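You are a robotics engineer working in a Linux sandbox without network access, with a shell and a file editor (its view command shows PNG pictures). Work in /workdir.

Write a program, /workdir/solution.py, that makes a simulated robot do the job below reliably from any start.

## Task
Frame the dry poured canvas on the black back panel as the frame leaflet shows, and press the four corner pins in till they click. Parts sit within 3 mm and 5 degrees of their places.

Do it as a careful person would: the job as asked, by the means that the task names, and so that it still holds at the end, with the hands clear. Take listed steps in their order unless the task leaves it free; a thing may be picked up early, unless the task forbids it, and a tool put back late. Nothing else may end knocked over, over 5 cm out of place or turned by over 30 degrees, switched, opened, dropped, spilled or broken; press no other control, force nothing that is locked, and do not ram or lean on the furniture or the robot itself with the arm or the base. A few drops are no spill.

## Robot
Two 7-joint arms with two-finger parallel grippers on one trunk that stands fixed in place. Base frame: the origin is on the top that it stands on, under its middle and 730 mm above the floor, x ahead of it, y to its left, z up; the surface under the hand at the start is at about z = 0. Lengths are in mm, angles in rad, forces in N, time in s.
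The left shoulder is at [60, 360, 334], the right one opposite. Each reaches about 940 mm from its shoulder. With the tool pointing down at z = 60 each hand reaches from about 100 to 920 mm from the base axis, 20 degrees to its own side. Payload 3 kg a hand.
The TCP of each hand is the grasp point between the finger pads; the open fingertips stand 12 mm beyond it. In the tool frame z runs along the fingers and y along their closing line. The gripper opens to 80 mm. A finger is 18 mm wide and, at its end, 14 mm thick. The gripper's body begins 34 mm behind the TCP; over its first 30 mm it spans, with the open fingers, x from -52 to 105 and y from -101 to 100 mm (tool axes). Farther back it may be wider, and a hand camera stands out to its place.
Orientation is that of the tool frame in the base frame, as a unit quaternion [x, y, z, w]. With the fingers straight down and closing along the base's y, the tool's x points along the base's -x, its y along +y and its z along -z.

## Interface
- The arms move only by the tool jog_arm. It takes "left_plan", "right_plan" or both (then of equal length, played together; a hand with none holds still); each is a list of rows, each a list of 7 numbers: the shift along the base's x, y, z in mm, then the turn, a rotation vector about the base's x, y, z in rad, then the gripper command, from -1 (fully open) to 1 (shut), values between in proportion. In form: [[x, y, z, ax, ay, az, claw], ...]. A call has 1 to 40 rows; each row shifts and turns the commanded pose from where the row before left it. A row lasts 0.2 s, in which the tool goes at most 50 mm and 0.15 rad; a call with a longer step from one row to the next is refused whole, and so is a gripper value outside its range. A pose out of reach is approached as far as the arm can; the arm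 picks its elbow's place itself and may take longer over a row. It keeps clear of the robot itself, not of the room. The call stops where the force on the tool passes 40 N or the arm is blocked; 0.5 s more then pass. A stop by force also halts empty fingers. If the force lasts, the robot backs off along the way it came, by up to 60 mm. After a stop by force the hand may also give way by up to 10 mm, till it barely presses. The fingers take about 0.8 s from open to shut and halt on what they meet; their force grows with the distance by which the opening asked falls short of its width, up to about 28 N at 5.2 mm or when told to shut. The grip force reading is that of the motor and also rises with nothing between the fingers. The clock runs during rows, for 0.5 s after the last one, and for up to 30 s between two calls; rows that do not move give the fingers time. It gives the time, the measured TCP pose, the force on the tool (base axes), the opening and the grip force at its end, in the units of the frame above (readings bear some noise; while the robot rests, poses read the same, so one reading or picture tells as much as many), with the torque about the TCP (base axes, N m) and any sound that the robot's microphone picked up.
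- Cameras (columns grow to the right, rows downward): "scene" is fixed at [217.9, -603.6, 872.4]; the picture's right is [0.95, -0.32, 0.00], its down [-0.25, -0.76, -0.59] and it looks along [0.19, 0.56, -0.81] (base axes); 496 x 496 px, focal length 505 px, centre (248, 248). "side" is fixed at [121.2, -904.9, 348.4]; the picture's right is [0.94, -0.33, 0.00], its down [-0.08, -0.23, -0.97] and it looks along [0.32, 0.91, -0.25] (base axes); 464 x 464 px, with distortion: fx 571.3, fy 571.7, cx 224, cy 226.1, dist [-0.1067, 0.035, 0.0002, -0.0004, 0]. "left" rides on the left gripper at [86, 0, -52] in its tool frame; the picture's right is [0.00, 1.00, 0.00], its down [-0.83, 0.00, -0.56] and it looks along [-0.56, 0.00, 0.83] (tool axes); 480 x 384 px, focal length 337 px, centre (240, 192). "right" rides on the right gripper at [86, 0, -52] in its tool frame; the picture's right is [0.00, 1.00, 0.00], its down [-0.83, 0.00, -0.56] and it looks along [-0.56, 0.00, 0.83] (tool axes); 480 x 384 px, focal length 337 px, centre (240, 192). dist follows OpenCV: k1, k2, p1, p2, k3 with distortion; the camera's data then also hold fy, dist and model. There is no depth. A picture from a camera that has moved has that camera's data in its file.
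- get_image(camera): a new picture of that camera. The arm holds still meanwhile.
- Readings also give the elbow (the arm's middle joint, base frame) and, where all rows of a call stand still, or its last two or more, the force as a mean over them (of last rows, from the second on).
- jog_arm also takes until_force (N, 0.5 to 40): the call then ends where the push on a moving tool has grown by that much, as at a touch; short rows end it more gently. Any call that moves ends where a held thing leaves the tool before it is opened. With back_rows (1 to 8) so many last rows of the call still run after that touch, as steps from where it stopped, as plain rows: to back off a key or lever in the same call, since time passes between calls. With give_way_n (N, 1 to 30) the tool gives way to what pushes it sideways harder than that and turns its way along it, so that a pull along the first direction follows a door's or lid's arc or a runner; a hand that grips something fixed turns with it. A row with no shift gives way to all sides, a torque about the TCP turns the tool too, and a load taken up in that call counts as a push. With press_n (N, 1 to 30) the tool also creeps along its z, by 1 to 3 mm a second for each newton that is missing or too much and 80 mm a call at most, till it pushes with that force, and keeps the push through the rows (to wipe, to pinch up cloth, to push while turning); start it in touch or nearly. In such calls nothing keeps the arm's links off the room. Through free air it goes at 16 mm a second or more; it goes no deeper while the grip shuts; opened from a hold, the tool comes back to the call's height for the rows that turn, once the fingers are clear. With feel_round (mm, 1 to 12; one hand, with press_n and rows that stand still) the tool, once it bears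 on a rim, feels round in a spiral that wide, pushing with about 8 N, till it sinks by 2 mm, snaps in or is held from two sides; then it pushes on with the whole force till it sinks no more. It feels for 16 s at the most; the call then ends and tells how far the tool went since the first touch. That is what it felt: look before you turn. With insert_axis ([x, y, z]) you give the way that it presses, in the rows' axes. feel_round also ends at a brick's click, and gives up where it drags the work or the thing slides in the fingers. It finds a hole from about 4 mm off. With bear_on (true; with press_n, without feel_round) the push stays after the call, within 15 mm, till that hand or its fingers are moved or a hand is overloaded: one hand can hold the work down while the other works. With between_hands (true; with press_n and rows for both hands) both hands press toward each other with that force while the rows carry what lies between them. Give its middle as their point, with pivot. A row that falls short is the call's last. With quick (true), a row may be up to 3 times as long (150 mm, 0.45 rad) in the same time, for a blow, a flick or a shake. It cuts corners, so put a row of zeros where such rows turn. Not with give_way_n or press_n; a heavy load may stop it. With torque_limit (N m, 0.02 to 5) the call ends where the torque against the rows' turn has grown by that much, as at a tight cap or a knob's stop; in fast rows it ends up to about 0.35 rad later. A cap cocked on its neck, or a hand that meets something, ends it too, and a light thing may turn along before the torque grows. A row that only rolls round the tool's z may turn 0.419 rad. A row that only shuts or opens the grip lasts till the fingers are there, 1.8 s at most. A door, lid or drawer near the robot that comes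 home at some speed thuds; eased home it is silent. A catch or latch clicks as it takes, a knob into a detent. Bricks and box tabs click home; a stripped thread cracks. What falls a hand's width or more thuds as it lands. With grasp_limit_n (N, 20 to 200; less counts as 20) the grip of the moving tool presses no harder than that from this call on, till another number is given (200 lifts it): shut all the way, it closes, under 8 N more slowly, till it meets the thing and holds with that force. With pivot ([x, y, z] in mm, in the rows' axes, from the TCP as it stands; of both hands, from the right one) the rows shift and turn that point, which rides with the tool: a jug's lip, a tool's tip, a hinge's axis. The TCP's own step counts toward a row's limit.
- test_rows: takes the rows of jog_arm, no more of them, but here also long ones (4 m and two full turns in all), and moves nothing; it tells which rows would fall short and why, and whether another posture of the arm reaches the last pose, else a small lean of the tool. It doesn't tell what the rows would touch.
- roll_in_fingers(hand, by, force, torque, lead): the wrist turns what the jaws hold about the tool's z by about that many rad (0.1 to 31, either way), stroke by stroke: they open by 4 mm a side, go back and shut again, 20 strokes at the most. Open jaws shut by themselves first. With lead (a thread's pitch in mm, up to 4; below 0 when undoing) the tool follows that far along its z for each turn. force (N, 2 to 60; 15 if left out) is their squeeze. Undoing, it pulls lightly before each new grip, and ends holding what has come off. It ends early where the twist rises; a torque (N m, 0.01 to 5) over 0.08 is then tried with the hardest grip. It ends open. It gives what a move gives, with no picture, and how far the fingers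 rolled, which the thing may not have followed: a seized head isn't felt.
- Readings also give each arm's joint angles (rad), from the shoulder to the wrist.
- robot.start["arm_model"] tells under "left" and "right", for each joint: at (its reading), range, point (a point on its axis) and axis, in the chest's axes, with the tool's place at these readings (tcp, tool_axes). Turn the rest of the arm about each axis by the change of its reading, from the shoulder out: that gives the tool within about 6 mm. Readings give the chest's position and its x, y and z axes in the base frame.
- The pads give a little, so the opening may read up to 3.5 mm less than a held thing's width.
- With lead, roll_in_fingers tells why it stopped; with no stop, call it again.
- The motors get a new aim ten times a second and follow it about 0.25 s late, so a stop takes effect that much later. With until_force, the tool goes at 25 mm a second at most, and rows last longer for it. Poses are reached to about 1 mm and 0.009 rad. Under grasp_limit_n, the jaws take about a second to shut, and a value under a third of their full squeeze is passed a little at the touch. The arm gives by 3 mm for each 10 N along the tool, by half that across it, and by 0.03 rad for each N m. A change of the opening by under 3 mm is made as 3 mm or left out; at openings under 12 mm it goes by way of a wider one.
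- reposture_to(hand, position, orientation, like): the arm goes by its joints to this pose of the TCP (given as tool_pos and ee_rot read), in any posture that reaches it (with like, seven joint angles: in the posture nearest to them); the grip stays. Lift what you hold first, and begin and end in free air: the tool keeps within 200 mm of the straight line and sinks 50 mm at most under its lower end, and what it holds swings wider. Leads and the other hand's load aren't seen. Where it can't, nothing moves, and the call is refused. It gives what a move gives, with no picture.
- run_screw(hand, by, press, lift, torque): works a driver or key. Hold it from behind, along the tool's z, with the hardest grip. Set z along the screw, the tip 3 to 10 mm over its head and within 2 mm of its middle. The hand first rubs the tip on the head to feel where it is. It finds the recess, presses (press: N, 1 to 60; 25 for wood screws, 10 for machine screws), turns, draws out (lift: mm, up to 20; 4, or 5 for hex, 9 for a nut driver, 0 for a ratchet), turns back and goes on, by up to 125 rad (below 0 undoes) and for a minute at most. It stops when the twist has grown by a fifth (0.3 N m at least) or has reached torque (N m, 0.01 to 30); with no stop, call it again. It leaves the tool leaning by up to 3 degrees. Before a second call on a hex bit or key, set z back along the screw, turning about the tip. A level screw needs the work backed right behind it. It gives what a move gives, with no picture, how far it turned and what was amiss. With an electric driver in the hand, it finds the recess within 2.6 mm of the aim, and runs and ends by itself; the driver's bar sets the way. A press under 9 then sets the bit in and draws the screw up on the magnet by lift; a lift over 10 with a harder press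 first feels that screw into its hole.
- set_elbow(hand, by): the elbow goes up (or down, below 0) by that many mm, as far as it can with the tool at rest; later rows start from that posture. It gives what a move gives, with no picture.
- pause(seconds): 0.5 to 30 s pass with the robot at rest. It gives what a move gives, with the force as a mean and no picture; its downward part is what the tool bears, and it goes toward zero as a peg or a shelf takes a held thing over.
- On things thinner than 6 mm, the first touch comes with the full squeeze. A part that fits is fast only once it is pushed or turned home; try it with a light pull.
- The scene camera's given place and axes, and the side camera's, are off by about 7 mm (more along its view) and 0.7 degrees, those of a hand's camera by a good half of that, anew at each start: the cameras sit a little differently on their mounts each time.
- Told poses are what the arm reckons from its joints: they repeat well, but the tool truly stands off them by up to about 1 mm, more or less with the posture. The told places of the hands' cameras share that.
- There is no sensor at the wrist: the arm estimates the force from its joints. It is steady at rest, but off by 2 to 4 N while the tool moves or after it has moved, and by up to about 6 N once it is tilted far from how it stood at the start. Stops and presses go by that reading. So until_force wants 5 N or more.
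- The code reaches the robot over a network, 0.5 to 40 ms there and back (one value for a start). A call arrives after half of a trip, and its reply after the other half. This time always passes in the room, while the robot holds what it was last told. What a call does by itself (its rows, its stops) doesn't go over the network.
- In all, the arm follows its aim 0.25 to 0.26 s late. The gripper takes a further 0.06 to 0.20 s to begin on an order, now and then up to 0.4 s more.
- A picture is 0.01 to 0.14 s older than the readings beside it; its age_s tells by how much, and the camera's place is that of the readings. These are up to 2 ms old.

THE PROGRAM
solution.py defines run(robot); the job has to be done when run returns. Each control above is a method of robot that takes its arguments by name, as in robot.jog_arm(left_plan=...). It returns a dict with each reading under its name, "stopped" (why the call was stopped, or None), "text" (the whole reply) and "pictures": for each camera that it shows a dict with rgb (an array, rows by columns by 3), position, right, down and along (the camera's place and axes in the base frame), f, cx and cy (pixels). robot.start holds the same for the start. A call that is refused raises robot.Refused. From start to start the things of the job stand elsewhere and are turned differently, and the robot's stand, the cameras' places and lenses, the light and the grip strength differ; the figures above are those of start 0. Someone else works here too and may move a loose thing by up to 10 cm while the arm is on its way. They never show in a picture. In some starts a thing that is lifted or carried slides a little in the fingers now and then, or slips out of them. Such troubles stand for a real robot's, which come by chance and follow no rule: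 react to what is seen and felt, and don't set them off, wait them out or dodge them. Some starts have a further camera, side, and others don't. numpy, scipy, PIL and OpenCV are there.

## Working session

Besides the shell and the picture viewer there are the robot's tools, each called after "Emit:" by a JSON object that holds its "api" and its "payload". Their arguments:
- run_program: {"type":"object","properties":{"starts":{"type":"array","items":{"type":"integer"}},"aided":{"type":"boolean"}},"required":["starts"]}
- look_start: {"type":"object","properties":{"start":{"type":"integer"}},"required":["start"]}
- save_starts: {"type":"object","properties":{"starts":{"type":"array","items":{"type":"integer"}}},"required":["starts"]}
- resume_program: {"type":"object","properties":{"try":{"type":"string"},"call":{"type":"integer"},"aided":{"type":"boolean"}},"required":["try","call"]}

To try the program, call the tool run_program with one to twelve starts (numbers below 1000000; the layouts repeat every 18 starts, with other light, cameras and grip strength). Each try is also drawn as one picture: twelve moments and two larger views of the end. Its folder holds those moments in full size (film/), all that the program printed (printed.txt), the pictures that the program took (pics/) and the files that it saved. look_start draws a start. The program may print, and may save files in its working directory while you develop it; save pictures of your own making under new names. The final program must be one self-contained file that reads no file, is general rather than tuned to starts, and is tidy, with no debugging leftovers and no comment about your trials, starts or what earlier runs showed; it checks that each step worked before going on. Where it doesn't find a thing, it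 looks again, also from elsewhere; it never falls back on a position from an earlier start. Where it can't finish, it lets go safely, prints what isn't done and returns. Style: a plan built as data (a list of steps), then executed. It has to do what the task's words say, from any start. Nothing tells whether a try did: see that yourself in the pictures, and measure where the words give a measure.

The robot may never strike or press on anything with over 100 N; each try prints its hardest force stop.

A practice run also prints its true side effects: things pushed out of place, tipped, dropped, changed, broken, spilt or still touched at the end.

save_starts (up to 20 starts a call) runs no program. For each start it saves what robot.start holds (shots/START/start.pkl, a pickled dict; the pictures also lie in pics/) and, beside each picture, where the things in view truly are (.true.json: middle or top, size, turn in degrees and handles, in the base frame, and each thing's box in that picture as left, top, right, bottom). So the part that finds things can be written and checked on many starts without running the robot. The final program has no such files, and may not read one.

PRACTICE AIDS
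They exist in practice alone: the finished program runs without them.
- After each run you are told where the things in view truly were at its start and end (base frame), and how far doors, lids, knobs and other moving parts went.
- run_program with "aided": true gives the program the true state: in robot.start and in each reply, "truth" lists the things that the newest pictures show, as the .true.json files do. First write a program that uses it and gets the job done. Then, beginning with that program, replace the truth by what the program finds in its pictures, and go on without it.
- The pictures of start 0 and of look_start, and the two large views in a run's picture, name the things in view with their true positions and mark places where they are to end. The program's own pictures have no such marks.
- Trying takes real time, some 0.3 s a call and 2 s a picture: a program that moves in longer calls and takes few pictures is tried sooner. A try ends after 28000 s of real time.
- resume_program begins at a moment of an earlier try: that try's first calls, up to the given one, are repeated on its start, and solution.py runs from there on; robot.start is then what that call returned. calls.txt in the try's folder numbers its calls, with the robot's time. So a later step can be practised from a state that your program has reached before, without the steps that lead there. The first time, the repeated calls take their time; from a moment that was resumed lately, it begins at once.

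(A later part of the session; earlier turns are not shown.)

```bash
cd /workdir && cat src/i_skills.py
```

```text
# ---------------------------------------------------------------------------------------------
# Looking closely.
# ---------------------------------------------------------------------------------------------

MOST_LOOKS = 20


def two_views(shop, arm, points, distance, boxes):
    """Two pictures of these points from different sides, each where the boxes hide few of them."""
    shop.make_way(arm)
    middle, relief = points.mean(0), shop.room_for(arm)
    poses = np.array([looking_at(middle, distance * k, yaw, pitch)
                      for k in (1, 1.3, 1.8) for yaw in range(0, 360, 20) for pitch in (-15, 5, 20, 34, 55)])
    eyes = clouds_at(poses, CAMERA_PLACE[None])[:, 0]
    sights = eyes - middle
    costs = summed(2 * np.log(np.linalg.norm(sights, axis=1) / distance),
                   lambda k: tightness(relief, clouds_at(poses[k], OPEN_HAND_SKIN), (10, 20), (25, 40)))
    costs = summed(hand_costs([arm], poses, relief, costs)[0],
                   lambda k: [4 * hidden(eye, points, boxes).mean() for eye in eyes[k]])
    arm.gap, views = FULL_OPENING, []
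    while len(views) < 2 and np.isfinite(costs.min()):
        turns = [np.linalg.norm(step_between(arm.aim, T)[3:]) for T in poses]
        k = np.argmin(costs + 0.3 * np.array(turns))
        costs[k] = np.inf
        if shop.within_reach(arm, poses[k]):
            views.append(shop.look(arm, poses[k]))
            costs += 5 * ramp(unit(sights) @ unit(sights[k]), 0.8, 0.95)
    return views


def close_views(shop, arm, shape, T, boxes):
    return two_views(shop, arm, apply(T, shape.core[::2]), 150 + 0.45 * max(shape.size), boxes)


def search(shop, shape):
    """Looks for the missing parts of a shape, each time where one is likeliest to lie unseen."""
    relief, boxes, odds = shop.relief(), shop.scenery + shop.boxes(), shop.odds[shape]
    spots = apply(shop.bench, SPOTS)
    spots[:, 2] = relief.under(spots) + 6
    odds[spots[:, 2] > 80] = 0
    near = np.linalg.norm(spots[::7, None] - spots, axis=2) < 90
    for _ in range(MOST_LOOKS):
        patch = near[np.argmax(near @ odds)]
        points = spots[patch][np.argsort(-odds[patch])[:60]]
        odds[patch] *= 0.5
        views = two_views(shop, shop.nearer_arm(points[0]), points, 270, boxes)
        for view in views:
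            odds[view.shows(spots, boxes) & (np.linalg.norm(view.project(spots) - view.centre, axis=1) < 170)] *= 0.35
        if views:
            shop.sight_parts(views)
        if not shop.missing([shape]):
            return
    raise Stuck(f"a {shape.name} is nowhere to be seen")


def floor_of(shop, part):
    """The relief of what a loose part may rest on, or None for one that sits on pegs or in a hole."""
    if part.shape is PIN and part.T[2, 2] > 0.9 or misfit(shop, part) < 22:
        return None
    return shop.relief(*(other for other in shop.parts if other.place[2] >= part.place[2]))


def apart(shape, A, B):
    """How far any point of a shape is at pose A from where it is at pose B."""
    points = np.array([TIP, -TIP]) if shape is PIN else shape.skin
    return np.linalg.norm(apply(A, points) - apply(B, points), axis=1).max()


def nearest_seat(shop, part):
    return min(alike(part.shape, shop.bench @ np.array(SEATS[part.shape])), key=lambda S: apart(part.shape, S, part.T))


def misfit(shop, part):
    return apart(part.shape, nearest_seat(shop, part), part.T)


def lose(shop, part, why):
    shop.forget(part)
    raise Trouble(f"a {part.shape.name} {why}")


def inspect(shop, arm, part):
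    """Measures where a part is, from close by."""
    boxes = shop.scenery + shop.boxes(part)
    views = close_views(shop, arm, part.shape, part.T, boxes)
    guesses = [part.T]
    if part.shape is CANVAS:
        level = shift(*part.place[:2], SEATS[CANVAS][0][2, 3] + 5) @ turn("z", heading(part.T[:3, 0]))
        guesses += [level @ turn("z", a) @ shift(5) @ turn("y", 4.5) @ turn("z", -a) for a in (0, 90, 180, 270)]
    found = [settled([(part.shape, T) for T in guesses], views, boxes, floor_of(shop, part))]
    if found[0][0] < SURE and views:
        others = [other for other in shop.parts if other is not part]
        anew = sighted([part.shape], 1, views, shop.bench, shop.backdrop, shop.relief(part), others)
        found += [(score, seen) for score, seen in anew if score > SURE]
    score, seen = max(found, key=lambda pair: pair[0])
    if score < 0.45:
        lose(shop, part, "is not where it was")
    part.T = seen.T


def last_look(shop, part, *arms):
    """Measures once more, from just above it, where on the level a part is, if it can be seen."""
    steep, views, boxes = abs(part.T[2, :3]) > 0.7, [arm.look() for arm in arms], shop.scenery + shop.boxes(part)
    if colour_share(part.shape, part.T, views, boxes)[1] < 0.25:
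        return
    score, T = fit(part.shape, part.T, views, np.r_[3 * ~steep, 3 * steep], boxes, (12, 8, 5, 3, 2, 2))
    if score < 0.3 or math.dist(T[:3, 3], part.place) > 4:
        lose(shop, part, "has been moved")
    part.T = T


def look_at_load(shop, arm):
    """Measures how a part sits in the fingers, between which it may have slid and swivelled."""
    view, part, boxes = arm.look(), arm.load, shop.boxes()
    closing = abs(arm.hold[1, :3]) > 0.7
    spread = np.r_[np.where(closing, 0.7, 2), np.where(closing, 4, 1.5)]
    anchors = [TIP, HEAD] if part.shape is PIN else [apply(inverse(arm.hold), 6 * UP)]

    def fitted(slide, swivel):
        guess = arm.T @ shift(slide, 0, 6) @ turn("y", swivel) @ shift(z=-6) @ arm.hold
        return fit(part.shape, guess, [view], spread, boxes, (16, 12, 8, 5, 3, 2, 2), anchors=anchors)

    score, T = fitted(0, 0)
    if score < 0.4:
        other = max(itertools.starmap(fitted, itertools.product((-4, 0, 4), range(-24, 25, 6))), key=lambda f: f[0])
        score, T = other if other[0] > score + 0.12 else (score, T)
    if score > 0.3:
        arm.hold = inverse(arm.T) @ T
    part.T = arm.T @ arm.hold


# ---------------------------------------------------------------------------------------------
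# Taking parts and setting them down.
# ---------------------------------------------------------------------------------------------

def hover_over(shop, T, height):
    """The tool pose above T whose fingers are that far above all that is near them."""
    (room,) = shop.relief().headroom(finger_clouds(T[None], 0, 20), 2)
    return shift(z=max(height - room[0], height)) @ T


def take(shop, pick):
    arm, part, relief = pick.arm, pick.part, shop.relief(pick.part)
    gaps = [gap for gap in (8, 6, 4.5, 3.5)
            if relief.headroom(finger_clouds((part.T @ pick.grip)[None], pick.width, gap), 3)[0] > 0.7]
    arm.gap = pick.width + 2 * max(gaps, default=LEAST_GAP)
    shop.go(arm, hover_over(shop, part.T @ pick.grip, 20))
    last_look(shop, part, arm)
    goal = part.T @ pick.grip
    arm.move(hover_over(shop, goal, 4), speed=8)
    if arm.touch(goal, 8, 3) and arm.T[2, 3] > goal[2, 3] + 1.2:
        raise Trouble(f"the fingers met something beside a {part.shape.name}")
    miss = apply(inverse(arm.T), goal[:3, 3]) * (1, 0, 1)
    arm.set_gap(0)
    (width,) = widths_across(part.shape, pick.square[None], -2)
    if not width - 4 < arm.opening < pick.width + 2:
        raise Trouble(f"the fingers missed a {part.shape.name}")
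    if arm.touch(shift(z=12) @ arm.aim, 18, 4):
        raise Trouble(f"a {part.shape.name} is caught on something")
    arm.load, arm.hold = part, shift(*miss) @ inverse(pick.square)
    arm.move(shift(z=25) @ arm.aim, speed=8)
    look_at_load(shop, arm)


def let_go(shop, arm):
    part = arm.load
    part.T = arm.T @ arm.hold
    arm.load = None
    arm.set_gap(arm.opening + 1 + 2 * RELEASE_GAP)
    arm.move(hover_over(shop, arm.aim, 20), speed=8)
    return part


def best_landing(shop, arm, targets, most_drop):
    """The best of the target poses for what a hand holds, and how far above it to let go; or None."""
    part, grip = arm.load, inverse(arm.hold)
    costs, drops = landings([arm], part.shape, grip[None], np.array(targets), shop.relief(), most_drop)
    for k in np.argsort(costs[0, 0])[:8]:
        if np.isfinite(costs[0, 0, k]) and shop.within_reach(arm, shift(z=drops[0, k]) @ targets[k] @ grip):
            return targets[k], drops[0, k]
    return None


def resting_places(shop, arm):
    """Yields poses on level ground, well clear of the frame, for what a hand holds, as (cost, pose).
    A pin that cannot be laid flat is let go at a slant."""
    shape, grip, relief = arm.load.shape, inverse(arm.hold), shop.relief()
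    spots = [(x, y) for x in range(-210, 121, 30) for y in range(-350, 351, 25) if max(abs(x), abs(y)) > 170]
    for slant in (0, -13, 13, -26, 26) if shape is PIN else (0,):
        stances = alike(PIN, [turn("y", slant) @ LYING]) if shape is PIN else np.array([turn("x", a) for a in (0, 90, -90)])
        stance = stances[np.argmin((stances @ grip)[:, 2, 2])]
        stance = shift(z=-apply(stance, shape.skin)[:, 2].min()) @ stance
        targets = np.array([shop.bench @ shift(x, y) @ turn("z", yaw) @ stance for x, y in spots for yaw in range(0, 360, 45)])
        clouds = clouds_at(targets, shape.skin[::3])
        low, near, far = relief.under(clouds, -6).min(1), relief.under(clouds, 12).max(1), relief.under(clouds, 40).max(1)
        targets[:, 2, 3] += low
        level = (near - low < 1) & (low < BOARD_TOP + 1) & (off_columns(clouds, arm) > 25)
        costs = np.where(level, ramp(far - low, 0, 30) + ramp(abs(targets[:, 1, 3] - shop.bench[1, 3]), 200, 600), np.inf)
        costs = summed(costs, lambda k: landings([arm], shape, grip[None], targets[k], relief, 3)[0][0, 0])
        yield from ((costs[k] + abs(slant) / 13, targets[k]) for k in np.argsort(costs)[:np.isfinite(costs).sum()][:90:3])


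def lay_down(shop, arm):
    """Lays what a hand holds where it is best to be taken again."""
    shape, options = arm.load.shape, []
    relief = Relief(shop.frame_before(shape), shop.relief())
    for cost, T in resting_places(shop, arm):
        best = min((total for total, _ in options), default=np.inf)
        if best - cost < 1.2 + 0.2 * len(options) + 0.8 * (shape is not PIN):
            break
        if shop.within_reach(arm, T @ inverse(arm.hold)):
            most = min(best - cost, BY_THE_OTHER_HAND + BY_THE_TABLE)
            options.append((cost + pick_cost(shop.arms, Part(shape, T), shop.free_seats(shape), relief, most), T))
    if not options:
        raise Trouble(f"there is no room to lay down a {shape.name}")
    target = min(options, key=lambda option: option[0])[1]
    shop.go(arm, shift(z=20) @ target @ inverse(arm.hold))
    look_at_load(shop, arm)
    goal = target @ inverse(arm.hold)
    arm.move(shift(z=6) @ goal, speed=6)
    arm.touch(shift(z=-1) @ goal, 6)
    let_go(shop, arm).T = target


def crowding(relief, place):
    """How much stands round a place, from 0 to 1."""
    around = np.concatenate([radius * circle(24)[0] for radius in (25, 50, 90, 130)])
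    return ramp(relief.under(place + around), BOARD_TOP, 100).mean()


def can_slide(points, way, relief, margin):
    (room,) = relief.headroom(points + np.linspace(0, 1, 24)[:, None, None] * way, margin)
    return room.min() > min(room[0], 0) - 2


def ways_out(part, relief):
    """Shifts, roughly along its length, over which a part can slide; the most helpful first."""
    along, ways = unit(part.T[:3, part.shape.long_axis] * (1, 1, 0)), []
    for angle, length in itertools.product((0, 20, -20, 180, 160, -160), (20, 45, 75)):
        way = length * apply(turn("z", angle), along)
        if can_slide(apply(part.T, part.shape.skin), way, relief, 1):
            ways.append((10 * crowding(relief, part.place + way) + length / 100, way))
    return [way for _, way in sorted(ways, key=lambda pair: pair[0])]


DRAWN_BACK = shift(-40)


def strokes_along(shop, pin, frame, length, relief):
    """Ways to push a pin's head along the x axis of a frame on the ground under it, with the side of
    a lower rail whose +x end reaches so far beyond it and dips to the ground, as (cost, poses of
    the rail). The head rolls round the tip, and may so get past the rail's end or under the rail."""
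    behind = apply(inverse(frame) @ pin.T, PIN.skin)[:, 0].min() - 16
    balls = np.array([[*arm.chain.shoulder[:2], BALL_HEIGHT] for arm in shop.arms])
    for side, beyond, dip in itertools.product(BOTH, (13, 20, 28, 40, 60), (4, 9, 14, 19, 28)):
        blade = shift(0, side * beyond, 2) @ turn("z", 90 * side) @ turn("y", dip) @ shift(-100, 0, 17)
        poses = np.array([frame @ shift(x) @ blade for x in np.linspace(behind, length - 17, 2 + length // 20)])
        clouds = clouds_at(poses, LOWER_RAIL.skin)
        if (beyond * math.radians(dip) < 8 and relief.headroom(clouds, 3)[0].min() > 1
                and np.linalg.norm(clouds[:, :, None] - balls, axis=3).min() > BALL_RADIUS + 1.5):
            later = beyond + 45 * side * frame[:3, 1] @ pin.T[:3, 2]
            yield dip / 15 + 3 * ramp(min(beyond, later), 25, -15) + 3 * ramp(later * math.radians(dip), 9, 20), poses


def strokes(shop, pin):
    """Strokes that push a pin to where it can be taken, or at least farther into the open, as (cost, poses of the rail, shift of the
    pin), cheapest first."""
    relief, head, ways, found = shop.relief(pin), apply(pin.T, HEAD), [], []
    for angle, length in itertools.product(range(0, 360, 10), (45, 75, 110, 160, 220)):
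        frame = shift(*head[:2], relief.under(head)) @ turn("z", angle)
        way = length * frame[:3, 0]
        in_range = within(apply(inverse(shop.bench), head + way)[:2], SEARCHED + (15, -15))
        if in_range and can_slide(apply(frame, 8 * circle(8)[0]), way, relief, 3):
            ways.append((crowding(relief, head + way), way, list(strokes_along(shop, pin, frame, length, relief))))
    for crowded, way, options in sorted((way for way in ways if way[2]), key=lambda way: way[0])[:14]:
        later = pick_cost(shop.arms, Part(PIN, shift(*way) @ pin.T), [], relief, AWKWARD)
        if later < AWKWARD or crowded < 0.8 * crowding(relief, head):
            found += [(cost + later + 10 * crowded + np.linalg.norm(way) / 150, poses, way) for cost, poses in options]
    return sorted(found, key=lambda stroke: stroke[0])


def sweep(shop, pin):
    """Takes a loose lower rail by one end, and pushes a pin into the open with the other. Tells
    whether there was a way to do that."""
    grips, relief = GRIPS[LOWER_RAIL], shop.relief(pin)
    grips = grips.square[(grips.detours == DIRECT) & (grips.square[:, 0, 3] < -35) & (grips.square[:, 2, 3] < 20)]
    widths = widths_across(LOWER_RAIL, grips)
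    ends = [(rail, turn("z", a)) for rail in shop.parts if rail.shape is LOWER_RAIL and not rail.seated for a in (0, 180)]
    taking = np.array([pick_costs(shop.arms, rail.T @ spin @ grips, widths, shop.relief(rail)) for rail, spin in ends])
    for _, poses, way in strokes(shop, pin) if ends else ():
        costs = taking + np.max([hand_costs(shop.arms, T @ grips, relief) for T in poses[[0, len(poses) // 2, -1]]], 0)
        for e, a, g in zip(*np.unravel_index(np.argsort(costs, None)[:4], costs.shape)):
            (rail, spin), arm = ends[e], shop.arms[a]
            if costs[e, a, g] < 8 and all(shop.within_reach(arm, T @ grips[g]) for T in (rail.T @ spin, *poses[[0, -1]])):
                inspect(shop, arm, rail)
                take(shop, Pick(costs[e, a, g], rail, arm, spin @ grips[g], spin @ grips[g], widths[g], BY_THE_TABLE))
                shop.go(arm, shift(z=10) @ poses[0] @ DRAWN_BACK @ spin @ inverse(arm.hold))
                look_at_load(shop, arm)
                grip = spin @ inverse(arm.hold)
                if not arm.move(*np.array([poses[0] @ DRAWN_BACK, poses[0], poses[-1]]) @ grip, speed=5, until_force=12):
                    pin.T = shift(*way) @ pin.T
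                arm.move(shift(z=10) @ arm.aim @ inverse(grip) @ DRAWN_BACK @ grip, speed=5)
                look_at_load(shop, arm)
                lay_down(shop, arm)
                inspect(shop, arm, pin)
                return True
    return False


def drag(shop, part):
    """Presses shut fingertips on a part that cannot be gripped, and draws it towards the open."""
    shape, relief, own = part.shape, shop.relief(part), Relief(part.boxes)
    spots = part.place + np.outer((-0.42, -0.25, 0, 0.25, 0.42), part.T[:3, shape.long_axis] * max(shape.size))
    spots[:, 2] = own.under(spots, 1)
    frames = [shift(*spot) @ turn("z", yaw) for spot in spots for yaw in range(0, 360, 15)]
    poses = np.array([tips_at(frame, lean, 0) for frame in frames for lean in (-25, -15, 0, 20, 38)])
    on_top = own.headroom(finger_clouds(poses, 0, 0), 0)[0] > -2.5

    def costs_at(poses):
        (room,) = relief.headroom(finger_clouds(poses, 0, 0), 2)
        return hand_costs(shop.arms, poses, relief, np.where(on_top & (room > 2), 3 * (1 + poses[:, 2, 2]), np.inf))

    at_first = costs_at(poses)
    on_top &= np.isfinite(at_first.min(0))
    for way in ways_out(part, relief):
        costs = at_first + costs_at(shift(*way / 2) @ poses) + costs_at(shift(*way) @ poses)
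        for a, k in zip(*np.unravel_index(np.argsort(costs, None)[:6], costs.shape)):
            arm, spot = shop.arms[a], inverse(part.T) @ poses[k]
            if np.isfinite(costs[a, k]) and shop.within_reach(arm, poses[k]) and arm.reaches(shift(*way) @ poses[k]):
                arm.gap = 0
                shop.go(arm, hover_over(shop, poses[k], 20))
                last_look(shop, part, arm)
                arm.move(shift(z=5) @ part.T @ spot, speed=6)
                arm.touch(shift(z=-3) @ part.T @ spot, 6, 1.5)
                arm.move(shift(z=-2) @ arm.aim, speed=1)
                arm.touch(shift(*way) @ arm.aim, 15, 3)
                part.T = shift(*(arm.T - part.T @ spot)[:2, 3]) @ part.T
                arm.move(hover_over(shop, arm.T, 20), speed=8)
                return
    raise Trouble(f"there is no way to take a {shape.name}")


def hand_over(shop, giver):
    """Passes a bar that is held by its top and bottom to the other hand, which takes its sides.
    Tells whether there was room for that."""
    taker, part, own = shop.other(giver), giver.load, inverse(giver.hold)
    taken = placed(own, HAND_BOXES + finger_boxes(0, 60))
    hand = np.concatenate([HAND_SKIN, skin(finger_boxes(0, 50), 6)])
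    grips = [G for G, detour in zip(GRIPS[part.shape].square, GRIPS[part.shape].detours)
             if detour < BY_THE_OTHER_HAND and not any(inside(apply(G @ shift(z=z), hand), taken, 5).any() for z in (0, -20, -40))]
    ahead = 90 * giver.side * np.sign(own[0, 3])
    places = np.array([shift(x, 0, 300) @ turn("z", ahead + yaw) @ turn("x", math.copysign(roll, -own[1, 2]))
                       for x in (350, 420) for yaw in (-25, 0, 25) for roll in (35, 45, 55)])
    if not grips:
        return False
    costs = hand_costs([taker], (places[:, None] @ grips).reshape(-1, 4, 4), shop.relief()).reshape(len(places), -1)
    costs += hand_costs([giver], places @ own, shop.relief()).T + [abs(G[0, 3]) / 60 + G[2, 3] / 10 for G in grips]
    if not np.isfinite(costs.min()):
        return False
    place, grip = (options[k] for options, k in zip((places, grips), np.unravel_index(costs.argmin(), costs.shape)))
    shop.go(giver, place @ own)
    look_at_load(shop, giver)
    goal, taker.gap = part.T @ grip, 45
    shop.travel(taker, shift(0, 110 * taker.side) @ goal @ shift(z=-40))
    if not taker.move(goal @ shift(z=-40), goal, speed=5, until_force=10):
        taker.set_gap(0)
    if abs(taker.opening - part.shape.size[1]) < 3:
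        taker.load, taker.hold, giver.load = part, inverse(grip), None
    empty = giver if taker.load else taker
    empty.set_gap(55)
    empty.move(empty.aim @ shift(z=-40), shift(0, 110 * empty.side) @ empty.aim @ shift(z=-40), speed=10)
    shop.park(empty)
    if empty is taker:
        raise Trouble(f"a {part.shape.name} did not pass from hand to hand")
    look_at_load(shop, taker)
    return True


# ---------------------------------------------------------------------------------------------
# Putting parts in their seats.
# ---------------------------------------------------------------------------------------------

def spiral(count, lengthwise, crosswise):
    """Level offsets that cover the ground evenly from the middle outwards, about so far apart."""
    k = np.arange(count)
    return np.sqrt(k / np.pi)[:, None] * np.c_[lengthwise * np.sin(2.4 * k), crosswise * np.cos(2.4 * k), 0 * k]


def feel_in(arm, goal, offsets, rim, depth, force):
    """Lowers what a hand holds at one offset after another, till it sinks past the height of a rim
    on its way down to a depth. Both are heights above the goal. Tells whether it did."""
    for offset in offsets:
        aim = shift(*offset) @ goal
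        arm.move(shift(z=max(rim + 3 - (arm.aim - goal)[2, 3], 0)) @ arm.aim, shift(z=rim + 3) @ aim, speed=2)
        for _ in range(3):
            if not arm.touch(shift(z=depth) @ aim, force, 1.2) or (arm.T - goal)[2, 3] > rim - 0.8:
                break
        if (arm.T - goal)[2, 3] < (rim + depth) / 2:
            return True
    return False


def lower_pin(arm, target, drop):
    """Tells whether the pin went into its hole."""
    goal, rim = target @ inverse(arm.hold), FIRST_MEETS[PIN]
    offsets = apply(turn("z", heading(goal[:3, 1]) + 90), spiral(12, 2.9, 2.1))
    if not feel_in(arm, goal, offsets, rim, rim - 10, 6):
        return False
    arm.touch(shift(z=drop + 1 - (arm.aim - goal)[2, 3]) @ arm.aim, 14, 2)
    return True


def levelled(T):
    """The pose of a bar that is stood upright on the middle line of its underside."""
    return shift(*apply(T, -17 * UP) + 17 * UP) @ turn("z", heading(T[:3, 0]))


def edge_in(arm, target):
    """An upper rail only just fits between the lower ones, so its far end goes in first, a little
    outside the frame, and feels for its neighbour. Gives the target as that shows it to be, or None."""
    grip = inverse(arm.hold)
    frame = levelled(target) @ turn("z", 180 * (grip[0, 3] > 0))
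    outside = shift(*4 * unit(target[:2, 2])) @ target @ grip

    def at(x, z, dip):
        return frame @ shift(x + 80, 0, z - 17) @ turn("y", dip) @ shift(-80, 0, 17) @ inverse(frame) @ outside

    arm.move(at(-5, 24, 6), speed=3)
    if arm.touch(at(-5, 10.5, 6), 8) or not arm.touch(at(8, 10.5, 6), 7, 0.4):
        return None
    x = frame[:3, 0] @ (arm.aim - at(0, 10.5, 6))[:3, 3] + 0.4
    if arm.touch(at(x, 12, 0), 9, 1.5):
        return None
    return shift(*(x - 1.3) * frame[:3, 0]) @ target


def lower_bar(shop, arm, target, drop):
    """Tells whether the bar went onto its pegs."""
    shape, offsets = arm.load.shape, spiral(16, 1.8, 1.4)
    if shape is UPPER_RAIL:
        target, offsets = edge_in(arm, target), spiral(10, 0.5, 1.7)
    if target is None:
        return False
    goal = target @ inverse(arm.hold)
    if not feel_in(arm, goal, apply(turn("z", heading(target[:3, 0])), offsets), PEG_HEIGHT, max(drop, 3), 9):
        return False
    arm.touch(shift(z=drop - 1.5 * (shape is SPACER) - (arm.aim - goal)[2, 3]) @ arm.aim, 9, 1.2)
    if shape in RAILS:
        upright = shift(*(arm.aim - goal)[:2, 3]) @ levelled(target) @ inverse(arm.hold)
        arm.set_gap(arm.opening + 4.5)
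        arm.move(hover_over(shop, upright, 1), speed=1.5)
    return True


def seat(shop, arm):
    """Takes what a hand holds to a free seat, and lets go once it is felt to have gone in. Tells
    whether a seat was within the hand's reach."""
    part, shape = arm.load, arm.load.shape
    for _ in range(2):
        landing = best_landing(shop, arm, ways_in(shape, shop.free_seats(shape)), MOST_DROP[shape])
        if landing is None:
            return False
        shop.go(arm, shift(z=FIRST_MEETS[shape] + 20) @ landing[0] @ inverse(arm.hold))
        look_at_load(shop, arm)
        landing = best_landing(shop, arm, landing[:1], MOST_DROP[shape] + 0.5)
        if landing and (lower_pin(arm, *landing) if shape is PIN else lower_bar(shop, arm, *landing)):
            let_go(shop, arm)
            part.T = shift(z=9 * (shape is PIN)) @ nearest_seat(shop, part)
            return True
        arm.move(shift(z=15) @ arm.aim, speed=3)
        look_at_load(shop, arm)
    raise Trouble(f"a {shape.name} does not go into its seat")


def press_pin(shop, pin):
    """Presses a pin home with shut fingertips, and feels how high its head then stands."""
    hole = nearest_seat(shop, pin)
    poses = np.array([tool_pose(apply(hole, FINGERTIP * UP - TIP), yaw) for yaw in range(0, 360, 30)])
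    costs = hand_costs(shop.arms, poses, shop.relief(pin)) + [[arm is not shop.arm_at_work()] for arm in shop.arms]
    a, k = np.unravel_index(costs.argmin(), costs.shape)
    arm, home = shop.arms[a], poses[k]
    arm.gap = 0
    shop.go(arm, shift(z=45) @ home)
    shop.readings["heard"] = ""
    for force, speed in ((6, 3), (18, 1.5), (26, 1.5), (34, 1.5)):
        arm.touch(shift(z=-0.4 * force - 4) @ home, force, speed)
        proud = arm.T[2, 3] - home[2, 3]
        if proud < -4 or proud < 1.5 and force > 6 and "snap" in shop.readings["heard"]:
            break
    arm.move(shift(z=45) @ home, speed=10)
    if proud < -4:
        lose(shop, pin, "is not in its hole")
    pin.T, pin.seated = shift(z=max(proud, 0)) @ hole, proud < 1.5


def lay_canvas(shop, canvas):
    """Squeezes the canvas between the open fingers of both hands and carries it onto the spacers.
    Its far side goes down first and is drawn against its spacer, so that the near side clears the other."""
    holds = {arm: tool_pose((0, 90 * arm.side, 5.5), -90 * arm.side) for arm in (shop.left, shop.right)}

    def facing():
        return max(alike(CANVAS, [canvas.T]), key=lambda T: T[0, 0])

    def carry(*poses, speed, **options):
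        return drive({arm: [T @ hold for T in poses] for arm, hold in holds.items()}, speed, **options)

    def between_hands():
        return np.mean([(arm.T @ inverse(hold))[:3, 3] for arm, hold in holds.items()], 0)

    shop.park(shop.right)
    for arm, hold in holds.items():
        arm.gap = FULL_OPENING
        shop.travel(arm, shift(40, 0, 110) @ facing() @ hold)
    last_look(shop, canvas, *holds)
    T = facing()
    carry(shift(z=30) @ T, speed=12)
    if carry(T, speed=5, until_force=8):
        raise Trouble("the fingers met something beside the canvas")
    drive({arm: [arm.aim] * 10 for arm in holds}, 5, exact=False, between_hands=True, press_n=15)
    if not 162 < math.dist(*(arm.T[:3, 3] for arm in holds)) < 173:
        raise Trouble("the hands missed the canvas")
    T = T @ shift(y=apply(inverse(T), between_hands())[1])
    holds = {arm: inverse(T) @ arm.aim for arm in holds}
    (seat_pose,) = shop.free_seats(CANVAS)
    carry(shift(z=10) @ T, speed=3)
    carry(shift(15, 0, 88 - T[2, 3]) @ T, shift(z=88 - seat_pose[2, 3]) @ seat_pose, shift(z=18) @ seat_pose, speed=10)
    home = shift(*seat_pose[:3, 3] + 18 * UP - between_hands()) @ seat_pose
    way_in = [(4, 16, 5), (4, 8, 5), (-2, 8, 5), (-2, 4.5, 0), (0, 4, 0)]
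    carry(*(home @ shift(x, 0, z) @ turn("y", dip) for x, z, dip in way_in), speed=1.5)
    carry(shift(z=-3) @ home, speed=1.5, until_force=8)
    drive({arm: [shift(0, 8 * arm.side) @ arm.aim, shift(0, 8 * arm.side, 25) @ arm.aim, shift(50, 8 * arm.side, 80) @ arm.aim]
           for arm in holds}, 8)
    canvas.T = seat_pose
    for arm in shop.arms:
        shop.park(arm)
```

```bash
cd /workdir && cat src/e_arm.py src/f_room.py src/g_shop.py
```

```text
# ---------------------------------------------------------------------------------------------
# The arms.
# ---------------------------------------------------------------------------------------------

class Trouble(Exception):
    """Something did not go as planned."""


class Stuck(Exception):
    """There is no use in trying again."""


class Chain:
    """An arm's joints: where a posture puts them, and which upright posture gives a tool pose."""

    def __init__(self, model, chest):
        self.points, self.axes = np.array(model["point"]) + chest, unit(np.array(model["axis"]))
        self.at, self.sense = np.array(model["at"]), model["axis"][0][2]
        self.low, self.high = np.array(model["range"]).T + [[0.09], [-0.09]]
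        self.tool = pose(np.array(model["tool_axes"]).T, np.add(model["tcp"], chest))
        self.shoulder = self.points[0]

    def forward(self, angles):
        """The tool's poses, the joints' points and their axes for many postures."""
        R, place = np.tile(np.eye(3), (len(angles), 1, 1)), np.zeros((len(angles), 3))
        points, axes = [], []
        for point, axis, angle in zip(self.points, self.axes, (angles - self.at).T[..., None, None]):
            points.append(R @ point + place)
            axes.append(R @ axis)
            K = np.cross(np.eye(3), axis)
            R = R @ (np.eye(3) + np.sin(angle) * K + (1 - np.cos(angle)) * (K @ K))
            place = points[-1] - R @ point
        return poses_of(R, place) @ self.tool, np.stack(points, 1), np.stack(axes, 1)

    def upright_guesses(self, poses):
        away = poses[:, :3, 3] - 200 * poses[:, :3, 2] - self.shoulder
        angles = np.tile([0, 0.3, 0, 2.2, 0, 0.7, 0], (len(poses), 1))
        angles[:, 0] = self.sense * np.arctan2(away[:, 1], away[:, 0])
        middle = (self.low[6] + self.high[6]) / 2
        roll = angles[:, 0] - self.sense * tool_yaws(poses)
        angles[:, 6] = middle + np.radians(wrapped(np.degrees(roll - middle)))
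        return angles

    def solve(self, poses, like=None):
        """Postures for many tool poses, with the elbow up or like a given one, and which of them
        reach their pose."""
        angles = self.upright_guesses(poses) if like is None else like + np.zeros((len(poses), 7))
        first, keep = angles.copy(), np.array([0, 0, 25.0, 0, 0, 0, 0])
        for _ in range(24):
            tools, points, axes = self.forward(angles)
            spin = Rotation.from_matrix(poses[:, :3, :3] @ tools[:, :3, :3].transpose(0, 2, 1)).as_rotvec()
            error = np.c_[poses[:, :3, 3] - tools[:, :3, 3], 200 * spin]
            slopes = np.concatenate([np.cross(axes, tools[:, None, :3, 3] - points), 200 * axes], 2)
            excess = angles - np.clip(angles, self.low, self.high)
            bound = 1e6 * (excess != 0)
            normal = slopes @ slopes.transpose(0, 2, 1) + (bound + keep + 30)[:, None] * np.eye(7)
            pull = slopes @ error[..., None] - (bound * excess + keep * (angles - first))[..., None]
            step = np.linalg.solve(normal, pull)[..., 0]
            angles += step / np.maximum(abs(step).max(1, keepdims=True) / 0.35, 1)
        plain = abs(angles - first)[:, [2, 4]] < np.c_[np.full(len(poses), 0.4), 0.7 + 2 * angles[:, 5].clip(0, 0.7)]
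        return angles, plain.all(1) & (abs(error).max(1) < 0.7) & (abs(excess).max(1) < 0.01)


def poses_of(rotations, places):
    T = np.tile(np.eye(4), (len(rotations), 1, 1))
    T[:, :3, :3], T[:, :3, 3] = rotations, places
    return T


def tool_yaws(poses):
    """How far tool poses are turned about the vertical once their lean is taken out (rad)."""
    along = poses[:, :3, 2]
    lean = unit(np.cross(-UP, along)) * np.arccos(np.clip(-along[:, 2:], -1, 1))
    back = -Rotation.from_rotvec(-lean).apply(np.array(poses[:, :3, 0]))
    return np.arctan2(back[:, 1], back[:, 0])


def tool_pose(place, yaw=0.0, pitch=0.0):
    """At yaw 0 the camera is on the robot's side of the fingers; pitch leans the hand off it."""
    return shift(*place) @ turn("z", yaw) @ turn("y", pitch) @ DOWN


def looking_at(target, distance, yaw, pitch):
    """The tool pose that has the target in the middle of its camera's picture."""
    T = tool_pose(target, yaw, pitch)
    return T @ shift(*-CAMERA_PLACE - distance * turn("y", -CAMERA_LEAN)[:3, 2])


class Arm:
    """One arm with its gripper and camera. Aim is the pose it was last told to hold, goal the one it
    last travelled to, and shunned are the goals at which something went wrong."""

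    def __init__(self, robot, readings, name, side):
        self.robot, self.readings, self.name, self.side = robot, readings, name, side
        self.chain = Chain(readings["arm_model"][name], np.array(readings["chest position"]))
        self.rest = tool_pose((480, 400 * side, 600))
        self.lens, self.aim, self.gap = Lens(), self.T, FULL_OPENING
        self.load, self.hold = None, None
        self.goal, self.shunned = self.aim, []

    def reading(self, key):
        return np.array(self.readings[f"{self.name}_{key}"], float)

    @property
    def T(self):
        return pose(Rotation.from_quat(self.reading("ee_rot")).as_matrix(), self.reading("tool_pos"))

    @property
    def opening(self):
        return float(self.reading("gripper_width"))

    @property
    def boxes(self):
        """The room that the arm and its hand take up."""
        _, (points,), (axes,) = self.chain.forward(self.reading("joint angles")[None])
        shoulder, elbow, wrist = points[[1, 3, 4]]
        links = [beam(shoulder, elbow, 65), beam(elbow, wrist, 70), beam(*wrist + 55 * np.outer(BOTH, axes[5]), 58)]
        return links + placed(self.T, HAND_BOXES + finger_boxes(self.opening, self.opening))

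    @property
    def parked(self):
        return np.linalg.norm(step_between(self.aim, self.rest)) < 10

    def look(self):
        picture = self.robot.get_image(camera=self.name)["pictures"][self.name]
        return View(picture, self.lens, finger_blinds(self.T, self.opening))

    def move(self, *poses, speed=35, **options):
        return drive({self: poses}, speed, **options)

    def touch(self, goal, force, speed=2):
        """Moves towards the goal till something pushes back. Tells whether something did."""
        return self.move(goal, speed=speed, until_force=force)

    def set_gap(self, gap):
        self.gap = gap
        self.move(*[self.aim] * 3, exact=False)

    def verdict(self, *poses):
        """What the robot says of going through these poses."""
        return self.robot.test_rows(**{f"{self.name}_plan": rows_through({self: poses}, 150, 0.6)[self]})["text"]

    def reaches(self, goal):
        """Whether the robot has a posture for this pose."""
        text = self.verdict(goal)
        return "fall short" not in text or "another posture" in text

    def swing(self, poses, angles):
        """Goes by its joints to the last of the poses, in the posture nearest to these angles, or
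        else through all of them by rows. Tells whether either could be done."""
        place, rotation = poses[-1][:3, 3], Rotation.from_matrix(poses[-1][:3, :3])
        try:
            reply = self.robot.reposture_to(hand=self.name, position=place.tolist(), like=angles.tolist(),
                                            orientation=rotation.as_quat().tolist())
        except self.robot.Refused:
            poses = poses[::-2][::-1]
            return "fall short" not in self.verdict(*poses) and not self.move(*poses, speed=15)
        self.readings.update(reply)
        self.aim = self.T
        if reply["stopped"]:
            raise Trouble(f"the {self.name} arm stopped short ({reply['stopped']})")
        return True

    def pass_to(self, goal, angles):
        """Goes to a pose and its posture: by rows if it is close by, else in swings of the joints.
        Tells whether it got there."""
        postures = postures_between(self.reading("joint angles"), angles)
        change = abs(angles - postures[0])
        if math.dist(goal[:3, 3], self.aim[:3, 3]) > 55 or change.max() > 0.5:
            poses = np.concatenate([self.chain.forward(postures[:-1])[0], [goal]])
            stops = np.linspace(0, len(poses) - 1, 2 + int(change[:6].max() / 0.9)).astype(int)
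            if not all(self.swing(poses[i + 1:k + 1], postures[k]) for i, k in zip(stops, stops[1:])):
                return False
        return not self.move(goal, speed=15 if self.load else 35)


def postures_between(first, last):
    return np.linspace(first, last, 5 + int(abs(last - first).max() / 0.08))


MOST_ROWS = 40


def rows_through(paths, speed, spin=0.13):
    """Rows that take each arm through its poses, in step, at so many mm and rad a row."""
    rows, last = {arm: [] for arm in paths}, [arm.aim for arm in paths]
    for poses in zip(*paths.values()):
        steps = np.array([step_between(A, B) for A, B in zip(last, poses)])
        count = int((np.linalg.norm(steps.reshape(-1, 2, 3), axis=2) / (speed, spin)).max()) + 1
        for arm, step in zip(paths, steps):
            rows[arm] += [[*(step / count).tolist(), 1 - 2 * arm.gap / FULL_OPENING]] * count
        last = poses
    return rows


def as_far_as(start, rows, place):
    """The pose on the way of some rows that is nearest to a place."""
    steps = np.repeat(np.array(rows)[:, :6] / 10, 10, 0)
    return min(itertools.accumulate(steps, stepped, initial=start), key=lambda T: math.dist(T[:3, 3], place))


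def drive(paths, speed, exact=True, **options):
    """Takes one arm or both through their poses. Tells whether a touch that was asked for ended
    the move; any other stop is trouble, and so is falling short of an exact move."""
    rows, first = rows_through(paths, speed, min(0.13, 0.01 * max(speed, 1.5))), next(iter(paths))
    for k in range(0, len(rows[first]), MOST_ROWS):
        try:
            reply = first.robot.jog_arm(**{f"{arm.name}_plan": rows[arm][k:k + MOST_ROWS] for arm in paths}, **options)
        except first.robot.Refused as refusal:
            raise Trouble(f"a move was refused ({refusal})") from refusal
        first.readings.update(reply)
        if reply["stopped"]:
            break
    touched = "as much as was asked" in (reply["stopped"] or "")
    misses = {arm: step_between(poses[-1], arm.T) for arm, poses in paths.items()}
    short = exact and any(np.linalg.norm(miss[:3]) > 8 or np.linalg.norm(miss[3:]) > 0.08 for miss in misses.values())
    for arm, miss in misses.items():
        if touched:
            arm.aim = as_far_as(arm.aim, rows[arm], arm.T[:3, 3])
        elif reply["stopped"] or short or "press_n" in options:
            arm.aim = arm.T
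        else:
            free = not options and np.linalg.norm(miss[:3]) < 1.5 and arm.gap > 0
            arm.aim = stepped(paths[arm][-1], 0.2 * free * miss)
    if not touched and (reply["stopped"] or short):
        raise Trouble(f"the {first.name} arm stopped short ({reply['stopped'] or 'out of reach'})")
    return touched


# ---------------------------------------------------------------------------------------------
# Keeping clear of things.
# ---------------------------------------------------------------------------------------------

class Relief:
    """The height of whatever stands on the table, on a grid of 1 mm."""

    CORNER, CELLS = np.array([-100, -750]), np.array([850, 1550])

    def __init__(self, boxes, under=None):
        self.heights = under.heights.copy() if under else np.zeros(self.CELLS, np.float32)
        self.wider = {0: self.heights}
        for B, half in boxes:
            reach = abs(B[:2, :3]) @ half
            (x0, y0), (x1, y1) = self.cells(B[:2, 3] - reach), self.cells(B[:2, 3] + reach) + 1
            x, y = np.ogrid[x0:x1, y0:y1]
            x, y = x + (self.CORNER[0] - B[0, 3]), y + (self.CORNER[1] - B[1, 3])
            top, bottom = np.inf, -np.inf
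            for (a, b, c), h in zip(B[:3, :3].T, half):
                c = math.copysign(max(abs(c), 1e-6), c)
                middle = -(a * x + b * y) / c
                top, bottom = np.minimum(top, middle + h / abs(c)), np.maximum(bottom, middle - h / abs(c))
            window = self.heights[x0:x1, y0:y1]
            window[:] = np.maximum(window, np.where(top >= bottom, top + B[2, 3], 0))

    def cells(self, points):
        return np.clip(np.rint(points[..., :2] - self.CORNER), 0, self.CELLS - 1).astype(np.intp)

    def widened(self, margin):
        """The heights with everything made wider by the margin (below 0: narrower)."""
        if margin not in self.wider:
            step = min(margin, 4)
            disc = np.hypot(*np.ogrid[-abs(step):abs(step) + 1, -abs(step):abs(step) + 1]) <= abs(step) + 0.3
            spread = cv2.dilate if margin > 0 else cv2.erode
            self.wider[margin] = spread(self.widened(margin - step), disc.astype(np.uint8))
        return self.wider[margin]

    def under(self, points, margin=0):
        return self.widened(margin)[tuple(np.moveaxis(self.cells(points), -1, 0))]

    def headroom(self, clouds, *margins):
        """How far each cloud of points stays above everything, widened by each of the margins."""
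        cells = self.cells(clouds)
        cells = cells[..., 0] * self.CELLS[1] + cells[..., 1]
        return [(clouds[..., 2] - self.widened(margin).ravel()[cells]).min(-1) for margin in margins]


def clouds_at(poses, points):
    return points @ poses[:, :3, :3].transpose(0, 2, 1) + poses[:, None, :3, 3]


HAND_SKIN = skin(HAND_BOXES, 14)
OPEN_HAND_SKIN, SLIM_HAND_SKIN = (np.concatenate([HAND_SKIN, skin(finger_boxes(0, gap), 12)]) for gap in (FULL_OPENING, 45))
UNDERSIDE = np.concatenate([[-UP], circle(8)[0], unit(circle(8)[0] - UP)])


def link_clouds(chain, angles):
    """Points under the wrist and the forearm in many postures."""
    _, points, axes = chain.forward(angles)
    wrist, forearm, across = points[:, 4], points[:, 3] - points[:, 4], axes[:, 5]
    centres = [wrist + 60 * s * across for s in (-1, 0, 1)] + [wrist + k * forearm for k in (0.5, 0.8, 1)]
    centres += [wrist + 0.25 * forearm + 45 * s * across for s in BOTH]
    return (np.stack(centres, 1)[:, :, None] + 58 * UNDERSIDE).reshape(len(angles), -1, 3)


def tightness(relief, clouds, least, comfortable):
    """What it costs to be so near to things, given two (sideways, downward) margins in mm."""
    near, far = relief.headroom(clouds, least[0], comfortable[0])
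    return np.where(near < least[1], np.inf, ramp(near, comfortable[1], least[1]) + ramp(far, least[1], -2))


def off_columns(clouds, arm, sides=BOTH):
    """How far clouds of points stay out of the room that has to be free round an arm's own column
    (side 1) and the other one (side -1), and over the table under it."""
    away = np.min([np.linalg.norm(clouds[..., :2] - arm.chain.shoulder[:2] * (1, s), axis=2) for s in sides], 0)
    return (away - np.where(clouds[..., 2] < 2 * BALL_HEIGHT + 5, BALL_RADIUS - 3, 75)).min(1)


def posture_cost(arm, poses, angles, relief):
    """What it costs the arm to hold these poses in these postures; infinite where its links touch."""
    slack = np.minimum(angles - arm.chain.low, arm.chain.high - angles)[:, [3, 5, 6]].min(1)
    links, hand = link_clouds(arm.chain, angles), clouds_at(poses, HAND_SKIN[::3])
    away = np.minimum(off_columns(hand, arm), off_columns(links, arm, [-1]))
    cost = ramp(slack, 0.15, 0) + 1.5 * ramp(away, 28, 0) + tightness(relief, links, (4, 4), (20, 20))
    cost += 2 * ramp(angles[:, 3], 1.2, 0.5) + ramp(-arm.side * poses[:, 1, 3], 0, 500)
    cost += ramp(abs(angles[:, 5]), 0.3, 0.05) + 3 * ramp(np.linalg.norm(links[..., :2], axis=2).min(1), 120, 50)
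    mishaps = sum((abs(poses - T)[:, :3, :3].max((1, 2)) < 0.3) * (abs(poses - T)[:, :2, 3].max(1) < 30)
                  for T in arm.shunned)
    return np.where(away > 0, cost + 1.5 * mishaps ** 2, np.inf)


def reach_cost(arm, poses, relief):
    """The cost of the upright postures for these poses. A folded arm must still be able to lift."""
    angles, reached = arm.chain.solve(poses)
    folded = np.flatnonzero(reached & (angles[:, 3] > 2.75))
    if len(folded):
        reached[folded] = arm.chain.solve(shift(z=50) @ poses[folded], angles[folded])[1]
    return np.where(reached, posture_cost(arm, poses, angles, relief), np.inf)


# A hand leaves a pose and comes to one by way of a rung: a pose so much farther out and higher up.
RUNGS = np.array([(0, 0, 0), (0, 0, 25), (0, 0, 50), (50, 0, 50), (0, 0, 80), (40, 0, 80), (110, 0, 80),
                  (0, 0, 120), (60, 0, 120), (150, 0, 120), (0, 0, 170), (70, 0, 170), (180, 0, 170),
                  (0, 0, 230), (80, 0, 230), (200, 0, 230), (0, 0, 300), (100, 0, 300)])


def room_along(arm, postures, relief, *margins):
    """How far a hand with its load, and how far the arm's links stay above everything, for each of
    the margins and postures."""
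    tools = arm.chain.forward(postures)[0]
    hand = np.array(relief.headroom(clouds_at(tools, OPEN_HAND_SKIN if arm.gap > 45 else SLIM_HAND_SKIN), *margins))
    if arm.load:
        load = clouds_at(tools @ arm.hold, arm.load.shape.skin)
        hand = np.minimum(np.minimum(hand, relief.headroom(load, *margins)), off_columns(load, arm) - 5)
    return np.array([hand, relief.headroom(link_clouds(arm.chain, postures), *margins)])


def ladder(arm, T, angles, relief, refused):
    """The rungs that lead clear of a pose, as (cost, pose, posture)."""
    poses = np.array([shift(*rung) @ T for rung in RUNGS])
    postures, reached = arm.chain.solve(poses, angles)
    postures[0], reached[0] = angles, True
    costs = RUNGS.sum(1) / 100 + np.minimum(posture_cost(arm, poses, postures, relief), 5)
    costs += 2 * ramp(postures[:, 3], 2.6, 2.9) * ramp(postures[:, 1], -0.2, -0.7)
    costs += sum(6 * (np.linalg.norm(poses[:, :3, 3] - place, axis=1) < 35) for place in refused)
    for k in np.flatnonzero(reached):
        rooms = room_along(arm, postures_between(angles, postures[k]), relief, 2)[:, 0]
        if (rooms.min(1) > np.minimum(rooms[:, 0], 8) - 2).all():
            yield costs[k], poses[k], postures[k]


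def route(arm, goal, relief, refused):
    """The corners of the way to a goal as (pose, posture), not near the refused places if possible."""
    first, last = arm.reading("joint angles"), arm.chain.solve(goal[None])[0][0]
    pairs = itertools.product(ladder(arm, arm.aim, first, relief, refused), ladder(arm, goal, last, relief, refused))
    least, corners = np.inf, None
    for start, end in sorted(pairs, key=lambda pair: pair[0][0] + pair[1][0]):
        if start[0] + end[0] >= least:
            break
        near, far = room_along(arm, postures_between(start[2], end[2]), relief, 2, 12).min((0, 2))
        cost = start[0] + end[0] + 6 * ramp(far, 18, 0) + 6 * ramp(near, 18, 0)
        if near > 0 and cost < least:
            least, corners = cost, [rung[1:] for rung, T in ((start, arm.aim), (end, goal)) if (rung[1] != T).any()]
    if corners is None:
        raise Trouble(f"the {arm.name} arm has no clear way")
    return corners + [(goal, last)]


# ---------------------------------------------------------------------------------------------
# The workshop: the arms, what is known of the bench, and looking about.
# ---------------------------------------------------------------------------------------------

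class Shop:
    def __init__(self, robot):
        self.robot, self.readings = robot, dict(robot.start)
        self.arms = [Arm(robot, self.readings, name, side) for name, side in (("right", -1), ("left", 1))]
        self.right, self.left = self.arms
        self.bench, self.backdrop, self.scenery, self.parts, self.lost = None, [], [], [], []
        self.odds = {shape: 0.02 + 0.1 * inside(SPOTS, BOARD.boxes, 40) for shape in SEATS}
        self.ground = Relief([box((0, 750), (-750, 800), (0, 120)), box((480, 750), (-750, 800), (0, 270))])

    def furnish(self, leaflet_boxes):
        """Builds the relief of all that stays where it is."""
        columns = [b for arm in self.arms for b in placed(shift(*arm.chain.shoulder[:2]), COLUMN)]
        self.backdrop = leaflet_boxes + columns + MAST + placed(self.bench, LAUNDRY)
        self.scenery = self.backdrop + placed(self.bench, FIXTURES + PEG_BOXES)
        self.ground = Relief(self.scenery + placed(self.bench, WALLS))

    def boxes(self, *but):
        """The boxes of the parts that no hand holds, but for some."""
        skipped = [*but, *(arm.load for arm in self.arms)]
        return [b for part in self.parts if part not in skipped for b in part.boxes]

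    def relief(self, *but):
        return Relief(self.boxes(*but), self.ground)

    def other(self, arm):
        return self.left if arm is self.right else self.right

    def room_for(self, arm):
        """The relief that an arm has to keep clear of, with the other one if that is at work."""
        return Relief([] if self.other(arm).parked else self.other(arm).boxes, self.relief())

    def go(self, arm, goal):
        self.make_way(arm)
        self.travel(arm, goal)

    def make_way(self, arm):
        if not self.other(arm).load:
            self.park(self.other(arm))

    def travel(self, arm, goal):
        arm.goal, refused = goal, []
        if not arm.load and arm.gap < arm.opening - 2:
            arm.set_gap(arm.gap)
        for _ in range(4):
            corners = route(arm, goal, self.room_for(arm), refused)
            unreached = next((T for T, angles in corners if not arm.pass_to(T, angles)), None)
            if unreached is None:
                return
            refused.append(unreached[:3, 3])
        raise Trouble(f"the {arm.name} arm finds no way")

    def within_reach(self, arm, goal):
        """Whether a hand can be taken to a pose, the other one being out of the way."""
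        self.make_way(arm)
        return arm.reaches(goal)

    def park(self, arm):
        if not arm.parked:
            self.travel(arm, arm.rest)

    def look(self, arm, T):
        self.go(arm, T)
        return arm.look()

    def nearer_arm(self, place):
        return min(self.arms, key=lambda arm: np.linalg.norm(place - arm.chain.shoulder))

    def arm_at_work(self):
        return max(self.arms, key=lambda arm: math.dist(arm.aim[:3, 3], arm.rest[:3, 3]))

    def forget(self, part):
        """Gives a part up as lost. It is likely to be near, unless others were lost at that place."""
        doubts = sum(math.dist(part.place, place) < 30 for place in self.lost)
        away = np.linalg.norm(apply(self.bench, SPOTS)[:, :2] - part.place[:2], axis=1)
        self.odds[part.shape] += 0.3 ** doubts * np.exp(-(away / 130) ** 2)
        self.parts.remove(part)
        self.lost.append(part.place)

    def free_seats(self, shape):
        """The seats for a shape that no part has taken. A pin's seat goes by the rail that it is in."""
        seats = self.bench @ np.array(SEATS[shape])
        for rail in self.parts:
            if shape is PIN and rail.shape is UPPER_RAIL and rail.seated:
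                for hole in apply(rail.T, [(-90, 0, 0), (90, 0, 0)]):
                    nearest = np.linalg.norm(seats[:, :3, 3] - hole, axis=1).argmin()
                    seats[nearest, :2, 3] += 0.7 * (hole - seats[nearest, :3, 3])[:2]
        taken = [part.place for part in self.parts if part.shape is shape and part.seated]
        return [S for S in seats if all(math.dist(S[:3, 3], place) > 20 for place in taken)]

    def frame_before(self, shape):
        """The boxes that the parts will fill which go in before this shape."""
        earlier = itertools.takewhile(lambda other: other is not shape, SEATS)
        return [b for other in earlier for S in SEATS[other] for b in placed(self.bench @ S, other.boxes)]

    def missing(self, shapes):
        return sum(len(SEATS[shape]) for shape in shapes) - sum(part.shape in shapes for part in self.parts)

    def sight_parts(self, views):
        """Adds whatever the views show of the parts that are missing."""
        for lookalikes in LOOKALIKES:
            shapes = [shape for shape in lookalikes if self.missing([shape])]
            if shapes:
                for score, part in sighted(shapes, self.missing(shapes), views, self.bench, self.backdrop, self.relief(), self.parts):
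                    if score > SURE and self.missing([part.shape]):
                        self.parts.append(part)


SURE = 0.62
LOOKALIKES = [[CANVAS], RAILS, [SPACER], [PIN]]
OVERVIEWS = [(330, 20), (330, -160), (330, 180), (440, 0)]
PANEL_VIEWS = [(50, 20), (0, -5), (0, 34), (-100, 10)]


def survey(shop):
    """Finds the panel, the leaflet and the loose parts, and how the hands' cameras are mounted."""
    for x, y in OVERVIEWS:
        overview = shop.look(shop.right, looking_at((x, y, 0), 440, 0, CAMERA_LEAN))
        shop.bench = find_panel(overview)
        if shop.bench is not None:
            break
    else:
        raise Trouble("the back panel is not in sight")
    shop.furnish(placed(shop.bench, BEYOND_BOARD))
    of_panel, of_leaflet, of_board = [], [], [overview]
    for arm in shop.arms:
        middle = apply(shop.bench, (0, 0, PANEL_TOP))
        of_panel += [shop.look(arm, looking_at(middle, 240, yaw * arm.side, pitch)) for yaw, pitch in PANEL_VIEWS]
        of_leaflet.append(shop.look(arm, tool_pose(apply(shop.bench, (40, 70 * arm.side, 320)))))
        of_board += [shop.look(arm, looking_at(apply(shop.bench, (0, y * arm.side, 0)), 345, -90 * arm.side, 34))
                     for y in (100, 230, 355)]
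    bench, agreement = calibrate(of_panel, shop.bench)
    if agreement < 0.4:
        raise Trouble("the pictures of the back panel do not agree")
    shop.bench = fit(BOARD, bench, of_board, (0, 0, 0, 0, 0, 1), placed(bench, PANEL.boxes))[1]
    leaflet = find_leaflet(of_leaflet, shop.bench)
    shop.furnish(placed(shop.bench, BEYOND_BOARD) if leaflet is None else placed(leaflet, LEAFLET.boxes))
    shop.sight_parts(of_board + of_leaflet)
```

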